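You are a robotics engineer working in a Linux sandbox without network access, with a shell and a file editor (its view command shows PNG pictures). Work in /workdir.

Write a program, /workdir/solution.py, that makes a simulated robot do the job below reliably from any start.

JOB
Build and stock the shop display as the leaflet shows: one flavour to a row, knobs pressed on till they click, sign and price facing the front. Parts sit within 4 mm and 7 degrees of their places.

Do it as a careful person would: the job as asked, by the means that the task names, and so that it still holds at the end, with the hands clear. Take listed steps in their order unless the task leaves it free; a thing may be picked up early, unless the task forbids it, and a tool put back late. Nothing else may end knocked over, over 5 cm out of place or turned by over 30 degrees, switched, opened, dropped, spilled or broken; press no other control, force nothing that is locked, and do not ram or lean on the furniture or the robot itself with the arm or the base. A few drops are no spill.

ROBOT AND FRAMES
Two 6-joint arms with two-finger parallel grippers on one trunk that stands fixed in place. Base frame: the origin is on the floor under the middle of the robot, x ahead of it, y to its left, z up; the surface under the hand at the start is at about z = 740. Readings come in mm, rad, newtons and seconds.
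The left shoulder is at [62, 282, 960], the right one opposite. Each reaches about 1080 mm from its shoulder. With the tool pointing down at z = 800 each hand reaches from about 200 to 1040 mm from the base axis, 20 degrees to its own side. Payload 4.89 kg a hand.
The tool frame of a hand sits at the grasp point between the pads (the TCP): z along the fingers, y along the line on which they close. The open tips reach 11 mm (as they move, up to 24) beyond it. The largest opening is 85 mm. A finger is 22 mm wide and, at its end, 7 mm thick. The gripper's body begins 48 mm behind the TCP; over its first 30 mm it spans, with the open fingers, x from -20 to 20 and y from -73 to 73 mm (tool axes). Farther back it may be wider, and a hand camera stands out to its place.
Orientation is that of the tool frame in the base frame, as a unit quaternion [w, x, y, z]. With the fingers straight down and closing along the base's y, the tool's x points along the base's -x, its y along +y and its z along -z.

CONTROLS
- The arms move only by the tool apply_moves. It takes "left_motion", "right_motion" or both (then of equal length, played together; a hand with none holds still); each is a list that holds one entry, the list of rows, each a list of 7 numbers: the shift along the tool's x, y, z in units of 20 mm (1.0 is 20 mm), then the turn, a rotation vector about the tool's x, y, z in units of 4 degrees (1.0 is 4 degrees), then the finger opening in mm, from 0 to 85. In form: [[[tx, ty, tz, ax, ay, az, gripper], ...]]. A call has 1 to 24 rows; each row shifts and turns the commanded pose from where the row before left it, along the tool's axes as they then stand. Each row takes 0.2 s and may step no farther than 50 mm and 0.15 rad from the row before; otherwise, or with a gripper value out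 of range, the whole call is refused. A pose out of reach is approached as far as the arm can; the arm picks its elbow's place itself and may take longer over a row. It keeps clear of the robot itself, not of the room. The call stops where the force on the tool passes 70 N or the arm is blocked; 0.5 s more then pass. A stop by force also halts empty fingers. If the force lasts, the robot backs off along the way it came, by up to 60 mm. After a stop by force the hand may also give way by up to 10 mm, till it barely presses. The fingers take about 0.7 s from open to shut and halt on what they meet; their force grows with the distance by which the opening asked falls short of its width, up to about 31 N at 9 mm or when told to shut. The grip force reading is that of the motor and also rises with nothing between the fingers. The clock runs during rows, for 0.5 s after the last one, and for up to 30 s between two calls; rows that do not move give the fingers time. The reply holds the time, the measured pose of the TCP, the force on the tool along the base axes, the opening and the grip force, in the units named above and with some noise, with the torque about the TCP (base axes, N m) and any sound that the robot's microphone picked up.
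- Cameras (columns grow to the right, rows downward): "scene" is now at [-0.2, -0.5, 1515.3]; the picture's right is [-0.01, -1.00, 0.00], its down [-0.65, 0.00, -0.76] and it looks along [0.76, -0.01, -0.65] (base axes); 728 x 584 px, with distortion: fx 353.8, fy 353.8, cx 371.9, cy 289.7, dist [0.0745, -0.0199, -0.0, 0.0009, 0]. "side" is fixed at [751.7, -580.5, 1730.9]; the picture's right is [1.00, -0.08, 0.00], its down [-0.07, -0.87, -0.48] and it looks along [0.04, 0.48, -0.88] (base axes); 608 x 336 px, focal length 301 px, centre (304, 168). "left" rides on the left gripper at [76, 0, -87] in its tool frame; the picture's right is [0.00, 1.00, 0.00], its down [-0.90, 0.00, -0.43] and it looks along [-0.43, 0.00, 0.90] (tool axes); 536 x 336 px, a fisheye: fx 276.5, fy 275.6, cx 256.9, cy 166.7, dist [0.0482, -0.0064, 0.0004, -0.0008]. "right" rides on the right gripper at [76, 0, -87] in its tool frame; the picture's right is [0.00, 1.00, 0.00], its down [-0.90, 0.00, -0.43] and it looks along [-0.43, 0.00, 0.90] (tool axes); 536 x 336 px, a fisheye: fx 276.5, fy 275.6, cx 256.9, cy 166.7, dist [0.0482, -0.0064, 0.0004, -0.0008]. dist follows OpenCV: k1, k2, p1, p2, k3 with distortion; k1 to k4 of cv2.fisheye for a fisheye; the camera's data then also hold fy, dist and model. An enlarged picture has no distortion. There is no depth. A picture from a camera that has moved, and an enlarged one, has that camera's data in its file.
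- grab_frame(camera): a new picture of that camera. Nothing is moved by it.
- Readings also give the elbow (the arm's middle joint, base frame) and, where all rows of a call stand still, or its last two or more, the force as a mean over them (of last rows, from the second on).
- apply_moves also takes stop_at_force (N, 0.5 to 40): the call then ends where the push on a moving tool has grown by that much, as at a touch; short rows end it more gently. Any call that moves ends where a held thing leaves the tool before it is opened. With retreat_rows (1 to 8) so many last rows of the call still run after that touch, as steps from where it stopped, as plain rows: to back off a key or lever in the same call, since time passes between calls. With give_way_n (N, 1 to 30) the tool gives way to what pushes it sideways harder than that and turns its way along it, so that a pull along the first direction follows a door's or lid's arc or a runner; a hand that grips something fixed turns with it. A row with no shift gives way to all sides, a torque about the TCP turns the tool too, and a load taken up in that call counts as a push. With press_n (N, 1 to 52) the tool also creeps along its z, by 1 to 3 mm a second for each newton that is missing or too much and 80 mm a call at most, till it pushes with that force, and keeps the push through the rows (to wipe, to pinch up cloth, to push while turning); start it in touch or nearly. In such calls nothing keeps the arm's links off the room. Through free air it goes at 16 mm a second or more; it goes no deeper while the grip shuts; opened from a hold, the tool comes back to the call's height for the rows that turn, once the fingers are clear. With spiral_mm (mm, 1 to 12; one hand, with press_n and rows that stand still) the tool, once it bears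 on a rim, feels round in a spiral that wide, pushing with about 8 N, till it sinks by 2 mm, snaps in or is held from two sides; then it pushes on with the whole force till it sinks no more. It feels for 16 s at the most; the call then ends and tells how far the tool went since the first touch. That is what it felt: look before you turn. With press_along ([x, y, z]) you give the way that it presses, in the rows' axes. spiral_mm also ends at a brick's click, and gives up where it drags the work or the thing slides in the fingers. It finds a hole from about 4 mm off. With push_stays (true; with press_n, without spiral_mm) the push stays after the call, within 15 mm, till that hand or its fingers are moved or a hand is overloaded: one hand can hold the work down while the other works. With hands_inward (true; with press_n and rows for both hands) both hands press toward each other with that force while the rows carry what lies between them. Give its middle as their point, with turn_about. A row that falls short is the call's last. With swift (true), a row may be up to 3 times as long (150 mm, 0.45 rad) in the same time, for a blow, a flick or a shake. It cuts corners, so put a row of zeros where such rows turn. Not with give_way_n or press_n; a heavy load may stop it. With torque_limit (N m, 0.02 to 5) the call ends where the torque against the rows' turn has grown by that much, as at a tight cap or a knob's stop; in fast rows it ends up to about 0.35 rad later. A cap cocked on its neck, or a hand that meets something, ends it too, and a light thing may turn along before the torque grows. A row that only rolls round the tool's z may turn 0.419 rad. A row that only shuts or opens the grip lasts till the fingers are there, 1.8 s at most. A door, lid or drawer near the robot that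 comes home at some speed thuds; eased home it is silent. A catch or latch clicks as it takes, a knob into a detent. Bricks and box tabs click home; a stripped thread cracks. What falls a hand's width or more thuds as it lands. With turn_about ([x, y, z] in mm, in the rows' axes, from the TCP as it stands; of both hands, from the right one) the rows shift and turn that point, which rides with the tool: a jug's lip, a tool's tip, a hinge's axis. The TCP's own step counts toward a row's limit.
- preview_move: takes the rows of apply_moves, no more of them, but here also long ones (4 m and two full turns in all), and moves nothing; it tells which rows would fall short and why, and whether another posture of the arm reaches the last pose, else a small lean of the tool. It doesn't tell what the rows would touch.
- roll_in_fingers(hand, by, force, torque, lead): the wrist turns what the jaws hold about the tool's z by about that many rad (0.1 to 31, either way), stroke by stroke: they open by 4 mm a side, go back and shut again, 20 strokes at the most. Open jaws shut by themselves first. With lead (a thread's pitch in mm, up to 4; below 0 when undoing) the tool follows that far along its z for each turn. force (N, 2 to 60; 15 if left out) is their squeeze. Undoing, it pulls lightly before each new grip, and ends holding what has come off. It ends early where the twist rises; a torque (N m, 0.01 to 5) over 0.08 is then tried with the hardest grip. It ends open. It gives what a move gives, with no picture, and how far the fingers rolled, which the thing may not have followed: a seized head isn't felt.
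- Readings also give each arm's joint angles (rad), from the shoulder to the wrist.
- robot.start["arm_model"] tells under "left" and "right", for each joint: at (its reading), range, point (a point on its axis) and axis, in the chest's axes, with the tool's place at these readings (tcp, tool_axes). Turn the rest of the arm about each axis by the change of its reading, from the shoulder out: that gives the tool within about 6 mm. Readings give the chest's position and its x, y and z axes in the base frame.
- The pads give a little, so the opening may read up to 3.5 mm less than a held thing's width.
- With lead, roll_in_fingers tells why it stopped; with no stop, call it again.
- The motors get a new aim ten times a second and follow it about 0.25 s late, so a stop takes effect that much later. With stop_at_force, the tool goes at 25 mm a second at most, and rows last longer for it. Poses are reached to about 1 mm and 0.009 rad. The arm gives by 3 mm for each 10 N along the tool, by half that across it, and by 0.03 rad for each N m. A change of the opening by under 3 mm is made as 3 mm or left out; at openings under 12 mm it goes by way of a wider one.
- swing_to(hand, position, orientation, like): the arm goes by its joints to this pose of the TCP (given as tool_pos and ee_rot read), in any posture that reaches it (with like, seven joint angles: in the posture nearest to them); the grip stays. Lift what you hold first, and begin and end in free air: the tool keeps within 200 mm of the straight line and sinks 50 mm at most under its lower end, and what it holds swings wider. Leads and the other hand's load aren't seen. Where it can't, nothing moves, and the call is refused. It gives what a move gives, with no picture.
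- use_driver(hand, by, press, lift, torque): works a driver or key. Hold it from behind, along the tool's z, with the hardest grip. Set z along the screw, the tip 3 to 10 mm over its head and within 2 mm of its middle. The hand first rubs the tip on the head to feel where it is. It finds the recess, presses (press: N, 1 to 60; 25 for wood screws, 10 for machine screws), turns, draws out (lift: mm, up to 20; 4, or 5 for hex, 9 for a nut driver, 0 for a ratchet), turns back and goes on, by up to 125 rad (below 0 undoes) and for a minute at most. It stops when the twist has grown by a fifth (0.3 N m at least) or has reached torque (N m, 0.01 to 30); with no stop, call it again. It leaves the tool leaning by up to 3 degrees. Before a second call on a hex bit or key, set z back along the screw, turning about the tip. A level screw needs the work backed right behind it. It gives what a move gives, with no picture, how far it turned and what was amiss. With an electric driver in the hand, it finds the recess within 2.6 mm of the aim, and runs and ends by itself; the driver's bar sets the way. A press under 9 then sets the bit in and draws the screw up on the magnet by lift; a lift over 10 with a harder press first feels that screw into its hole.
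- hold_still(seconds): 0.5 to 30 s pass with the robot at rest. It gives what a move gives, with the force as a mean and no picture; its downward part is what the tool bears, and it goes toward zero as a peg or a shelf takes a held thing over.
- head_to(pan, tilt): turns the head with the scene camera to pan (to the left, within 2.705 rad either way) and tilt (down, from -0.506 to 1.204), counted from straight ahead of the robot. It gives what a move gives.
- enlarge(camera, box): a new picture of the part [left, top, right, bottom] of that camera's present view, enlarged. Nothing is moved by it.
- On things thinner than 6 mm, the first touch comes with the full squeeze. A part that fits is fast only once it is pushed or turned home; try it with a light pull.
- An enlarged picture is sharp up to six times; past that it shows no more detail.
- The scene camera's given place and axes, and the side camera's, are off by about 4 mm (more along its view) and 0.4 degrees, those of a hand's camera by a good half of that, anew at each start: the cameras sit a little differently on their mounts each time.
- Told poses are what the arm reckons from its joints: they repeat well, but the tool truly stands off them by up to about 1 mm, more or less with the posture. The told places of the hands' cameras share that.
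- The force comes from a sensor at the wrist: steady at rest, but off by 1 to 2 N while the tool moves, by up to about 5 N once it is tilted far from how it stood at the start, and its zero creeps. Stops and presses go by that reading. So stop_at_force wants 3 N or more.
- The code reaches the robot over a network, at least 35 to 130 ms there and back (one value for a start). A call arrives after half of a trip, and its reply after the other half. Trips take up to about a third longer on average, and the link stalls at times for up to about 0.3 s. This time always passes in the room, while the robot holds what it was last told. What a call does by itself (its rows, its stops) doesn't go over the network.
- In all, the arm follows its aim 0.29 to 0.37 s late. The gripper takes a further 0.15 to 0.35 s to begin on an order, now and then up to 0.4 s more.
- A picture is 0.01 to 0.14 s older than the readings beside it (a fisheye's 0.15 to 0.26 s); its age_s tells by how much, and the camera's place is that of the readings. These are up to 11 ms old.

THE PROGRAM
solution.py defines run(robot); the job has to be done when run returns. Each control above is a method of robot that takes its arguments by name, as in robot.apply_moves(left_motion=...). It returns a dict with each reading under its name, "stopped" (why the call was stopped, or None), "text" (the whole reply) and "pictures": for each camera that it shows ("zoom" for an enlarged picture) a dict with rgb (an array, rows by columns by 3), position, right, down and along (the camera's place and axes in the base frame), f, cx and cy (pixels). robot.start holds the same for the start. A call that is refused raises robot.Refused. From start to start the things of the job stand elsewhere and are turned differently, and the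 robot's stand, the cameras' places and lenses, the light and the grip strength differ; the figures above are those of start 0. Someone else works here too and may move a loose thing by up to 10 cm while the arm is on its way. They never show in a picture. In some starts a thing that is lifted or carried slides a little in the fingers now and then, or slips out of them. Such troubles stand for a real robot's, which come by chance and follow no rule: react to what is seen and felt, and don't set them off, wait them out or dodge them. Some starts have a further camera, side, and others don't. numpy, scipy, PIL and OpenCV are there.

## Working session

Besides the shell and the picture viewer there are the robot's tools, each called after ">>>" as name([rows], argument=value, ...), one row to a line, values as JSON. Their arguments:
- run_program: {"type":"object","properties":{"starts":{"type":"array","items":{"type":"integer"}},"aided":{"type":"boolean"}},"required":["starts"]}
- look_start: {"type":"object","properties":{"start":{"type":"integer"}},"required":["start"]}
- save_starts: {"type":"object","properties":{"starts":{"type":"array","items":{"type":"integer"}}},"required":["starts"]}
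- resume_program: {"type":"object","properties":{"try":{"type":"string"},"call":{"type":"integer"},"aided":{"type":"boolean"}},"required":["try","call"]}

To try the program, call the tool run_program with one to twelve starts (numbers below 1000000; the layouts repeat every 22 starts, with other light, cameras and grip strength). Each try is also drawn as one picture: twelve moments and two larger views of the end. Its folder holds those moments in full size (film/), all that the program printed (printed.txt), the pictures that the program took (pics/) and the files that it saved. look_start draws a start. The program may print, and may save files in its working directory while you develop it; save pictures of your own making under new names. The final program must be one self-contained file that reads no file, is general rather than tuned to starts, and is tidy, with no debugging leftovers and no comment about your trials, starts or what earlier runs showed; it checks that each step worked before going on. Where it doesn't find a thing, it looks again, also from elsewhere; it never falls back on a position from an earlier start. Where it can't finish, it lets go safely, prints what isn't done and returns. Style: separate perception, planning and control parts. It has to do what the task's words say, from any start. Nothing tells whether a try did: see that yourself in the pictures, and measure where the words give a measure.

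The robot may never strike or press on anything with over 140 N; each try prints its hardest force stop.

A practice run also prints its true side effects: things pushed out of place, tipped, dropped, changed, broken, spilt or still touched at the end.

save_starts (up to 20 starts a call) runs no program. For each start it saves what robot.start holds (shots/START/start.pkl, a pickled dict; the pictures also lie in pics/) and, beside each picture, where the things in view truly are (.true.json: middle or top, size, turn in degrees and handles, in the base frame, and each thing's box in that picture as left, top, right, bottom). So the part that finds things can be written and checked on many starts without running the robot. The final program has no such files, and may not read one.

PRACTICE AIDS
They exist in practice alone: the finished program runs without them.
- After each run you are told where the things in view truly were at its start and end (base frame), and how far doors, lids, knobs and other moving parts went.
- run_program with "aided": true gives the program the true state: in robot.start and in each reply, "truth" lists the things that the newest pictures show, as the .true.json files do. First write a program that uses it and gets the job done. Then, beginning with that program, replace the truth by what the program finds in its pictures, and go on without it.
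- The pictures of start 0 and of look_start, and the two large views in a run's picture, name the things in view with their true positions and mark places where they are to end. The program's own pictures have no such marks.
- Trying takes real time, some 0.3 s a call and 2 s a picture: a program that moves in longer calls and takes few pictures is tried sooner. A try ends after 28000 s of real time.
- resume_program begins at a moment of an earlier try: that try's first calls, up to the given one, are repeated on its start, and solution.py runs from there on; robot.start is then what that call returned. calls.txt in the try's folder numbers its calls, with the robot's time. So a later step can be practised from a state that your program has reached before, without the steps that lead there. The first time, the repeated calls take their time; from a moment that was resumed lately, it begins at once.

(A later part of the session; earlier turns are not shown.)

```bash
cd /workdir && cat src/e_planning.py
```

```text
# ======================================================================================
# Planning: grips
# ======================================================================================

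APPROACH_GAP, RELEASE_GAP = 12.0, 6.0
LIFT = 65.0

# Ways to pinch each kind: x and height of the point between the pads, lowest height that the
# pads may reach down to, width, direction of closing (0 is along the part's y), and cost.
PINCHES = {
    SHORT_POST: [(0, 15, 3.5, 24, 0, 0), (0, 19, 7, 24, 0, 0.6), (0, 20, 11, 24, 0, 2)],
    TALL_POST: [(0, 42, 24, 24, 0, 0), (0, 50, 36, 24, 0, 0.5)],
    KNOB: [(0, 12, 3.5, 22, 0, 0), (0, 15, 9.5, 22, 0, 3)],
    SHELF: [(0, 8, 1.5, 58, 0, 0), (-22, 8, 1.5, 58, 0, 1.5), (22, 8, 1.5, 58, 0, 1.5)],
    SIGN: [(x, 100, 80, 12, yaw, abs(x) / 20) for x in (0, -25, 25) for yaw in (0, np.pi)],
    PRICE: [(x, 25, low, 14, yaw, cost) for yaw in (0, np.pi)
            for x, low, cost in ((0, 11, 0), (-28, 12, 0.3), (28, 12, 0.3), (-28, 19, 0.8), (28, 19, 0.8))]
    + [(0, 24, 12, 80, yaw, 6) for yaw in (-np.pi / 2, np.pi / 2)],
    **{kind: [(0, 46, 31, 52, 0, 0), (0, 47, 36, 52, 0, 0.5)] for kind in TUBS}}

# The same for fallen parts: x and height of the point, the axis along which the pads close, and width.
FALLEN_PINCHES = {
    SHORT_POST: [(0, height, EY, 24) for height in (3, 13, 19, 26)] + [(0, 24.5, EZ, 49)],
    TALL_POST: [(0, height, EY, 24) for height in (14, 36, 56)],
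    KNOB: [(0, height, EY, 22) for height in (2, 8, 12, 17)] + [(0, 10, EZ, 20)],
    SHELF: [],
    SIGN: [(-PEG_X, 40, EX, 10), (PEG_X, 40, EX, 10), (0, 91, EZ, 46)],
    PRICE: [(0, 13, EX, 80), (0, 19, EX, 80), (0, 16, EZ, 32), (-30, 16, EY, 14), (0, 16, EY, 14), (30, 16, EY, 14)],
    **{kind: [(0, 46, EY, 52), (0, 20, EY, 47), (0, 26, EZ, 52)] for kind in TUBS}}


@dataclass(eq=False)
class Grip:
    """The tool's pose in the frame of the part that it holds."""
    tool: np.ndarray
    width: float
    cost: float = 0.0


def pinch(point, depth, width, yaw, tilt):
    return tool_poses([*point, yaw, 0, tilt]) @ shift(z=depth - tip_reach(width))


def pinch_depth(room, tilt):
    """How far the tips may reach past a point that has so much room below it."""
    return min((room - PAD_HALF_WIDTH * abs(np.sin(tilt))) / np.cos(tilt), 22)


@lru_cache(maxsize=None)
def hand_spheres(opening):
    return np.vstack([solid.spheres() for solid in finger_solids(opening)]
                     + [solid.spheres(1.1) for solid in HAND_SOLIDS + [CAMERA_GUARD]])


def spares_the_part(kind, grip):
    """Whether only the pads touch a part in a grip."""
    spheres = hand_spheres(round(grip.width + 1))
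    margins = np.where(spheres[:, 2] < -45, 5.0, -0.5)
    return clearance(kind.solids, transform(grip.tool[None], spheres[:, :3]), spheres[:, 3] + margins)[0] > 0


def upright_grips(kind):
    return [Grip(pinch((x, 0, height), depth, width, yaw, tilt), width, cost + (tilt / (28 * DEG)) ** 2)
            for x, height, lowest, width, yaw, cost in PINCHES[kind] for tilt in np.arange(-48, 49, 8) * DEG
            if (depth := pinch_depth(height - lowest, tilt)) > 2]


def contact_area(kind, grip):
    """How many square mm of a pad, the lesser of the two, lie on a part in a grip."""
    across, along = spread(PAD_HALF_WIDTH - 0.5, 1), tip_reach(grip.width) - np.arange(0.5, 37)
    faces = [lattice(across, [side * grip.width / 2], along) for side in (-1, 1)]
    return min(np.any([solid.distance(transform(grip.tool, face)) < 0.3 for solid in kind.solids], 0).sum()
               for face in faces)


def fallen_grips(kind):
    """Grips from all round each line of closing; the less of the pads they use, the more they cost."""
    grips = []
    for x, height, axis, width in FALLEN_PINCHES[kind]:
        frame = shift(x, 0, height) @ turn(swing(EY, axis))
        tilts = np.arange(0, 360, 15) if kind.period or axis is not EZ else [0]
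        yaws = (0, np.pi) if kind.period or axis is EZ else [0]
        for tilt, yaw, depth in itertools.product(tilts, yaws, (10, 3.5) if kind in TUBS else (8, 4.5, 1.5, -2.5)):
            grip = Grip(frame @ pinch((0, 0, 0), depth, width, yaw, tilt * DEG), width)
            if (area := contact_area(kind, grip)) > 35:
                grips.append(replace(grip, cost=120 / area + length((x, 0, height) - kind.middle) / 40))
    return grips


@lru_cache(maxsize=None)
def grips_of(kind, upright=True):
    return [grip for grip in (upright_grips if upright else fallen_grips)(kind) if spares_the_part(kind, grip)]


def lift_height(kind):
    """How far a part is lifted straight up before it is carried off."""
    return {SIGN: 36.0, SHELF: 48.0}.get(kind, LIFT)


def hand_gaps(arm, tools, opening, obstacles, limit=30.0):
    """For each tool pose, the least gap between hand or wrist and the obstacles; 0 on the table."""
    spheres = hand_spheres(round(opening))
    link_centres, link_radii = arm.link_spheres(tools)
    centres = np.concatenate([transform(tools, spheres[:, :3]), link_centres], 1)
    radii = np.r_[spheres[:, 3], link_radii]
    over_table = centres[..., 2] - radii - TABLE - np.r_[6.0 * (spheres[:, 2] < -45), 20 + 0 * link_radii]
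    return np.where(over_table.min(1) > 0.5, clearance(obstacles, centres, radii, limit), 0.0)


def part_gaps(kind, poses, obstacles, limit=30.0):
    return clearance(obstacles, transform(poses, kind.spheres[:, :3]), kind.spheres[:, 3], limit)


def stance_costs(arm, tools, opening, lift, obstacles):
    """Cost of each tool pose, from the room and the reach that it has when rising straight up."""
    costs, steep = np.full(len(tools), np.inf), tools[:, 2, 2] < -0.55
    tools = tools[steep]
    slack = np.minimum(arm.slack(tools), arm.slack(raised(tools, lift)))
    gaps = np.where(slack > 0, 14.0, 0.0)
    for height in lift * np.array([0, 0.15, 0.35, 0.65, 1]):
        alive = np.flatnonzero(gaps > 0.8)
        if len(alive):
            found = hand_gaps(arm, raised(tools[alive], height), opening, obstacles, 14.0)
            gaps[alive] = np.minimum(gaps[alive], found)
    joints = arm.solve(tools)
    costs[steep] = (np.where(gaps > 0.8, 8 / np.maximum(gaps + 0.5, 1), np.inf) + np.maximum(1 - slack / 30, 0) ** 2
                    + 0.15 * joints["roll"] ** 2 + 0.5 * joints["splay"] ** 2)
    return costs


def best_stances(arm, grips, poses, spare_opening, lift, obstacles):
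    """For each grip, the least cost over the part's possible poses and the pose that has it."""
    tools = poses[None] @ np.array([grip.tool for grip in grips])[:, None]
    widths = np.array([grip.width for grip in grips])
    costs = np.zeros(tools.shape[:2])
    for width in np.unique(widths):
        opening = min(width + spare_opening, FULL_OPENING)
        found = stance_costs(arm, tools[widths == width].reshape(-1, 4, 4), opening, lift, obstacles)
        costs[widths == width] = found.reshape(-1, len(poses))
    return costs.min(1), poses[costs.argmin(1)]


# ======================================================================================
# Planning: paths
# ======================================================================================

def along_path(waypoints, step, turn_step):
    """Rows of tool coordinates through the waypoints, the first left out."""
    rows = []
    for start, end in zip(waypoints, waypoints[1:]):
        count = max(length((end - start)[:3]) / step, np.abs(end - start)[3:].sum() / turn_step)
        if count > 1e-3:
            rows += list(np.linspace(start, end, int(np.ceil(count)) + 1)[1:])
    return np.array(rows or waypoints[-1:])


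def exit_waypoints(arm, start, height, refuge, spare):
    """Straight up as far as the arm reaches, then up to the height and toward a refuge till reach is to spare."""
    column = np.tile(start, (12, 1))
    column[:, 2] = np.linspace(start[2], height, 12)
    reached = np.cumprod(arm.slack(tool_poses(column)) > 0).sum()
    row = np.linspace(column[-1], np.r_[refuge, column[-1, 2:]], int(length(refuge - start[:2]) / 8) + 2)
    slack = arm.slack(tool_poses(row))
    return [column[max(reached - 1, 0)], row[np.argmax(slack >= min(spare, slack.max()))]]


def plan_path(arm, start, goal, opening, obstacles, refuge, load):
    """Waypoints from one tool pose to another, or None.  A load is a kind and its pose in the tool."""
    def gaps(waypoints):
        tools = tool_poses(np.vstack([waypoints[0], along_path(waypoints, 12, 0.07)]))
        if arm.slack(tools[1:]).min() < -2:
            return -1.0
        found = hand_gaps(arm, tools, opening, obstacles).min()
        if load:
            poses = tools @ load[1]
            over_table = transform(poses, load[0].corners)[..., 2].min() - TABLE
            found = min(found, part_gaps(load[0], poses, obstacles).min(), over_table)
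        return found

    start, goal = arm.coordinates(start), arm.coordinates(goal)
    at_ends = np.array([gaps([start, start]), gaps([goal, goal])])
    if length((goal - start)[:3]) < 40 and gaps([start, goal]) > min(*at_ends, 12) - 1:
        return [start, goal]
    best, best_merit = None, -np.inf
    for rise, spare in itertools.product((0, 25, 50, 80, 115, 155, 200), (4, 70, 170)):
        height = max(start[2], goal[2]) + rise
        out, back = ([end] + exit_waypoints(arm, end, height, refuge, spare) for end in (start, goal))
        crossing = gaps([out[-1], back[-1]])
        merit = min(crossing, 24) - 0.01 * rise - 0.005 * spare
        if crossing < 4 or merit <= best_merit:
            continue
        on_exits = np.array([gaps(out), gaps(back)])
        squeeze = np.maximum(np.minimum(at_ends - 1, 5) - on_exits, 0).sum()
        if np.all(on_exits > np.minimum(at_ends - 1, 1.5)) and merit - 5 * squeeze > best_merit:
            best, best_merit = out + back[::-1], merit - 5 * squeeze
            if crossing >= 24 and not squeeze:
                break
    return best


def viewpoint(arm, target, distance, yaw):
    """A tool pose from which the hand's camera sees a point, leaning no more than the reach demands."""
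    outward = unit(np.r_[target[:2] - arm.shoulder[:2], 0])
    upright = tool_poses([0, 0, 0, np.arctan2(outward[1], outward[0]) + yaw, 0, 0])
    for lean in np.arange(0, 42, 3) * DEG:
        tool = turn(np.cross(outward, EZ) * lean) @ upright
        camera = tool @ CAMERA_IN_TOOL
        tool[:3, 3] = target - distance * camera[:3, :3] @ unit(np.array([0, -0.15, 1])) - camera[:3, 3]
        if arm.slack(tool[None])[0] > 15:
            return tool
    return None


def parking_pose(arm):
    return tool_poses([480, -600 * arm.inward, TABLE + 310, 0, 0, 0])


# ======================================================================================
# Planning: moving the parts and the base
# ======================================================================================

@dataclass(eq=False)
class Transfer:
    """One arm takes a thing, which is in the pose start, with a grip and brings it to the pose end."""
    arm: Kinematics
    thing: Thing
    grip: Grip
    start: np.ndarray
    end: np.ndarray
    cost: float
    spare_opening: float = APPROACH_GAP


def tipped_toward(thing, point, lean):
    """The pose of the sign when it is tipped on its feet toward a point."""
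    side = np.sign(transform(inverse(thing.pose), point)[1])
    return thing.pose @ turn(EX * -side * lean, np.array([0, side * 14.0, 0]))


class Planner:
    """Chooses arms, grips, free spots on the table and the base's place."""

    def __init__(self, world, arms):
        self.world, self.arms = world, arms
        self.reserved = []  # solids that nothing is to be put into
        self.moved_aside = []
        self.tried = []  # each arm and grip tried since a part was last taken

    def obstacles(self, *but):
        """The solids of all other things; those that tip at a touch are given a wide berth."""
        tippy = self.world.loose(SIGN, LEAFLET)
        return [solid.grown(5.0 * (thing in tippy)) for thing in self.world.others(*but) for solid in thing.solids()]

    def route(self, arm, start, goal, opening, thing=None, hold=None):
        """Waypoints, if need be by way of an upright pose high up, or None; a carried thing stays over the table."""
        refuge, load, table = arm.shoulder[:2], None, self.world.table
        if thing:
            refuge, load = np.clip(refuge, table.min(0) + 130, table.max(0) - 130), (thing.kind, hold)
        conditions = opening, self.obstacles(thing), refuge, load
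        if path := plan_path(arm, start, goal, *conditions):
            return path
        hub = tool_poses([max(refuge[0], 700), -200 * arm.inward, TABLE + 300, 0, 0, 0])
        legs = [plan_path(arm, *ends, *conditions) for ends in ((start, hub), (hub, goal))]
        return legs[0] + legs[1][1:] if all(legs) else None

    def pickups(self, thing, *but):
        """For each arm and grip that can take a thing, a transfer that goes no farther."""
        kind, grips, lift = thing.kind, grips_of(thing.kind, thing.upright), lift_height(thing.kind)
        obstacles = self.obstacles(thing, *but)
        neighbours = solids_of(self.world.others(thing, *but, *self.world.display()))
        best = {}
        for arm in self.arms if grips else ():
            ways = [(equivalents(kind, thing.pose), APPROACH_GAP, 0.0)]
            if kind is SIGN and thing.upright:
                ways += [(tipped_toward(thing, arm.shoulder, lean * DEG)[None], 26 + 3.4 * lean, 1 + lean / 5)
                         for lean in (5, 9, 13, 17)]
            for poses, spare, extra in ways:
                column = np.array([raised(poses[0], height) for height in np.linspace(10, lift, 6)])
                if part_gaps(kind, column, neighbours).min() < -2:
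                    continue
                for grip, cost, pose in zip(grips, *best_stances(arm, grips, poses, spare, lift, obstacles)):
                    cost += grip.cost + extra + 2 * max(self.tried.count((arm, grip)) - 1, 0)
                    transfer = Transfer(arm, thing, grip, pose, pose, cost, spare)
                    best[arm, grip] = min(transfer, best.get((arm, grip), transfer), key=lambda option: option.cost)
        return [transfer for transfer in best.values() if np.isfinite(transfer.cost)]

    def transfers(self, pickups, ends):
        """The ways to carry on from the pickups to any of the poses, the cheapest first."""
        found = []
        for arm in self.arms:
            if own := [pickup for pickup in pickups if pickup.arm is arm]:
                thing = own[0].thing
                stances = best_stances(arm, [pickup.grip for pickup in own], ends, RELEASE_GAP,
                                       lift_height(thing.kind), self.obstacles(thing))
                found += [replace(pickup, end=end, cost=pickup.cost + cost)
                          for pickup, cost, end in zip(own, *stances) if np.isfinite(cost)]
        return sorted(found, key=lambda transfer: transfer.cost)

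    def first_with_path(self, transfers):
        for transfer in transfers[:8]:
            kind, grip = transfer.thing.kind, transfer.grip
            start, end = (raised(pose @ grip.tool, lift_height(kind)) for pose in (transfer.start, transfer.end))
            if self.route(transfer.arm, start, end, grip.width, transfer.thing, inverse(grip.tool)):
                return transfer
        return None

    def direct(self, thing, place):
        """A transfer that takes a thing straight to a place, or None."""
        ends = equivalents(thing.kind, self.world.goal(place))
        return self.first_with_path(self.transfers(self.pickups(thing), ends))

    def free_spots(self, thing, arms, rest, count=4):
        """Poses on the table with room around them that are handy for the arms, the best first."""
        kind, table = thing.kind, self.world.table
        along_base = yaw_of(self.world.base.pose) + np.array([0, np.pi / 2] if kind.period else [0])
        yaws = along_base if rest[2, 2] > 0.5 else [0.0]
        spots = lattice(*[np.arange(low, high, 14.0) for low, high in zip(table.min(0), table.max(0))], yaws)
        farthest = np.max([length(spots[:, :2] - arm.shoulder[:2]) for arm in arms], 0)
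        poses, farthest = resting(spots[farthest < 960], rest), farthest[farthest < 960]
        footprint = kind.corners[transform(rest, kind.corners)[:, 2] < 4]
        margins = inside_by(table, transform(poses, footprint)).min(1)
        obstacles, limit = self.obstacles(thing) + self.reserved, 50.0 if thing.upright and kind is not SIGN else 110.0
        heights = (0, -70) if kind is SIGN else (0, 70)  # nothing is to end up under the sign's plate
        gaps = np.min([part_gaps(kind, raised(poses, height), obstacles, limit) for height in heights], 0)
        costs = (60 / np.maximum(gaps, 1) + 40 / np.maximum(margins, 1) + (np.maximum(farthest - 780, 0) / 110) ** 2
                 + length(poses[:, :2, 3] - thing.pose[:2, 3]) / 700)
        costs[(gaps < 12) | (margins < 15)] = np.inf
        chosen = []
        while len(chosen) < count and np.isfinite(costs.min()):
            chosen.append(poses[costs.argmin()])
            costs[length(poses[:, :2, 3] - chosen[-1][:2, 3]) < 50] = np.inf
        return chosen

    def to_free_spots(self, pickups, rest, later_arm=None):
        """Transfers to free spots, from which the given arm can take the thing later."""
        arms = {pickup.arm for pickup in pickups}
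        for arm in sorted(arms, key=lambda arm: length(arm.shoulder - pickups[0].start[:3, 3])):
            own = [pickup for pickup in pickups if pickup.arm is arm]
            thing = own[0].thing
            either_way_round = rest[2, 2] > 0.5 and (thing.kind is PRICE or not thing.upright)
            for spot in self.free_spots(thing, [arm, later_arm or arm], rest):
                ends = equivalents(thing.kind, spot)
                if either_way_round:
                    ends = np.vstack([ends, ends @ turn(EZ * np.pi)])
                if transfer := self.first_with_path(self.transfers(own, ends)):
                    yield transfer

    def stand_aside(self, thing, later_arm=None):
        """A transfer that stands a thing on a free spot, or None."""
        return first_of(self.to_free_spots(self.pickups(thing), np.eye(4), later_arm))

    def lay_aside(self, thing):
        """Transfers that lay a fallen part on free spots, first those that leave its top toward the robot."""
        pickups = self.pickups(thing)
        for heading, rest in itertools.product((180, 135, -135, 90, -90, 0), thing.kind.rests[1:]):
            if rest[2, 2] > -0.5 or heading == 180:
                yield from self.to_free_spots(pickups, turn(EZ * (heading * DEG - np.arctan2(*rest[1::-1, 2]))) @ rest)

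    def set_aside(self, thing):
        """A transfer that stands a thing on a free spot or, failing that, lays it where it is easier to stand up."""
        if (transfer := self.stand_aside(thing)) or thing.upright:
            return transfer
        pose, into_the_clear = thing.pose, None
        for transfer in self.lay_aside(thing):
            thing.pose = transfer.end
            helps = self.stand_aside(thing)
            thing.pose, into_the_clear = pose, into_the_clear or transfer
            if helps:
                return transfer
        return into_the_clear if self.moved_aside.count(thing) < 2 else None

    def drop_off(self, arm):
        """A transfer that takes what an arm holds to a free spot, or None."""
        thing, grip = arm.load, Grip(inverse(arm.hold), arm.load_width)
        rest = min(thing.kind.rests, key=lambda rest: length(rest[2, :3] - thing.pose[2, :3]))
        for spot in self.free_spots(thing, [arm], rest, 8):
            costs, ends = best_stances(arm, [grip], equivalents(thing.kind, spot), RELEASE_GAP,
                                       lift_height(thing.kind), self.obstacles(thing))
            if np.isfinite(costs[0]):
                return Transfer(arm, thing, grip, thing.pose, ends[0], costs[0])
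        return None

    def placing_arm(self, place):
        """The arm that gets a part into a place most easily."""
        kind, obstacles = place.kind, solids_of(self.world.display())
        grips, poses = grips_of(kind), equivalents(kind, self.world.goal(place))
        costs = {arm: best_stances(arm, grips, poses, RELEASE_GAP, lift_height(kind), obstacles)[0]
                 + [grip.cost for grip in grips] for arm in self.arms}
        return min(self.arms, key=lambda arm: costs[arm].min())

    def hindrances(self, thing):
        """The loose parts that hinder the hands from taking a thing, each with the room that a hand needs."""
        gaps = {other: part_gaps(thing.kind, thing.pose[None], other.solids(), 200.0)[0] - other.kind.size[2]
                for other in self.world.loose(*PARTS) if other is not thing}
        near = sorted((other for other in gaps if gaps[other] < 70), key=gaps.get)[:5]
        without, without_all = {other: self.pickups(thing, other) for other in near}, self.pickups(thing, *near)
        for other in sorted(near, key=lambda other: -len(without[other])):
            if without_all and self.moved_aside.count(other) < 2:
                pickup = min(without[other] or without_all, key=lambda option: option.cost)
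                tool, opening = pickup.start @ pickup.grip.tool, pickup.grip.width + APPROACH_GAP
                yield other, [solid.grown(8.0) for height in (0, LIFT)
                              for solid in pickup.arm.outline(raised(tool, height), min(opening, FULL_OPENING))]

    def clear_away(self, thing, room):
        """A transfer that takes a thing to a free spot outside the solids of a room, or None."""
        self.reserved = room
        transfer = self.set_aside(thing)
        self.reserved = []
        return transfer

    def make_room(self, things):
        """A transfer that takes away a part which hinders the hands from getting at any of the things."""
        return first_of(self.clear_away(other, room) for thing in things for other, room in self.hindrances(thing))

    def tidy_up(self):
        """The next move toward having all loose parts stand on the table, or None."""
        things = sorted(self.world.astray(), key=lambda thing: -thing.middle()[2])
        return first_of(map(self.set_aside, things)) or self.make_room(things)

    def next_transfer(self, place):
        """The next move toward filling a place, and whether it ends there."""
        goal, direct = self.world.goal(place), []
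        things = sorted((thing for thing in self.world.loose(place.kind) if thing.upright),
                        key=lambda thing: length(thing.middle() - goal[:3, 3]))
        for thing in things:
            if not any(transfer.cost < 7 for transfer in direct):
                direct += filter(None, [self.direct(thing, place)])
        best = min(direct, key=lambda transfer: transfer.cost, default=None)
        if best and best.cost < 11:
            return best, True
        arm = self.placing_arm(place)
        for thing in things:
            if self.moved_aside.count(thing) < (1 if best else 2):
                transfer = self.stand_aside(thing, arm)
                if transfer and (best is None or transfer.cost < best.cost - 2):
                    return transfer, False
        return (best, True) if best else (self.make_room(things), False)

    def stretch(self, poses):
        """How hard it is to reach the back row with the base in each of the poses."""
        left, right = sorted(self.arms, key=lambda arm: arm.inward)
        back_row = transform(poses, [(0, BACK_ROW, 0), (POCKET_XS[-1], BACK_ROW, 0)])[..., :2]
        return ((np.maximum(length(back_row[:, 0] - right.shoulder[:2]) - 855, 0) / 18) ** 2
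                + (np.maximum(length(back_row[:, 1] - left.shoulder[:2]) - 960, 0) / 30) ** 2)

    def base_goal(self):
        """Where the base should stand.

        There it faces the robot and its back row is within easy reach; on the way it meets
        as few parts as may be.
        """
        world, start = self.world, self.world.base.pose
        facing = -np.pi / 2
        yaws = {facing, facing + np.clip(wrap(yaw_of(start) - facing), -8 * DEG, 8 * DEG)}
        spots = lattice(start[0, 3] + np.arange(-200, 41, 10), start[1, 3] + np.arange(-120, 121, 15), sorted(yaws))
        goals = resting(spots, np.eye(4))
        costs = (self.stretch(goals) + length(goals[:, :2, 3] - start[:2, 3]) / 150
                 + np.abs(wrap(yaw_of(goals) - yaw_of(start))))
        costs[inside_by(world.table, transform(goals, BASE.solids[0].corners())).min(1) < 12] = np.inf
        best = (np.inf, None)
        for index in np.argsort(costs)[:120]:
            if costs[index] >= best[0]:
                break
            penalty = sum({LEAFLET: 100, SIGN: 6, SHELF: 3}.get(thing.kind, 1)
                          for thing in self.in_the_way(goals[index]))
            best = min(best, (costs[index] + penalty, goals[index]), key=lambda option: option[0])
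        return best[1]

    def base_track(self, goal):
        """Poses of the base as it slides to a goal and turns there."""
        start = self.world.base.pose
        begin, end = (np.r_[pose[:2, 3], yaw_of(pose)] for pose in (start, goal))
        end[2] = begin[2] + wrap(end[2] - begin[2])
        corner = np.r_[end[:2], begin[2]]
        slide = np.linspace(begin, corner, int(length(corner - begin) / 12) + 2)
        swivel = np.linspace(corner, end, int(abs(end[2] - begin[2]) / 0.05) + 2)
        return resting(np.vstack([slide, swivel[1:]]), np.eye(4))

    def in_the_way(self, goal):
        """The things that the base would meet, or come closer to than is good, on its way to a goal."""
        track, board = self.base_track(goal), BASE.solids[0]
        backs = np.linalg.inv(track @ board.pose)
        found = []
        for thing in self.world.others(*self.world.display()):
            spheres = thing.kind.spheres[thing.kind.spheres[:, 2] < 50]
            local = transform(backs, transform(thing.pose, spheres[:, :3]))
            gaps = (length(np.maximum(np.abs(local[..., :2]) - board.half[:2], 0)) - spheres[:, 3]).min(1)
            if gaps.min() < min(12, gaps[0] - 2):
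                found.append(thing)
        return found

    def base_grip(self, goal):
        """An arm and a grip on the bridge between two pockets with which to slide the base."""
        track, options = self.base_track(goal), []
        obstacles = self.obstacles(self.world.base)
        yaws, tilts = (-np.pi / 2, np.pi / 2), np.arange(-16, 17, 8) * DEG
        for arm, x, yaw, tilt in itertools.product(self.arms, (-34, 34), yaws, tilts):
            tool = pinch((x, BASE_ROW, BASE_HEIGHT - 2), pinch_depth(POCKET_DEPTH - 3.5, tilt), 25, yaw, tilt)
            tools = track @ tool
            rolls = arm.solve(tools)["roll"]
            if np.abs(np.diff(rolls)).max() < 1:
                cost = stance_costs(arm, tools, 45, LIFT, obstacles).max() + (tilt / (10 * DEG)) ** 2
                options.append(Transfer(arm, self.world.base, Grip(tool, 25), track[0], goal, cost, 18.0))
        best = min(options, key=lambda transfer: transfer.cost)
        return best if np.isfinite(best.cost) else None
```

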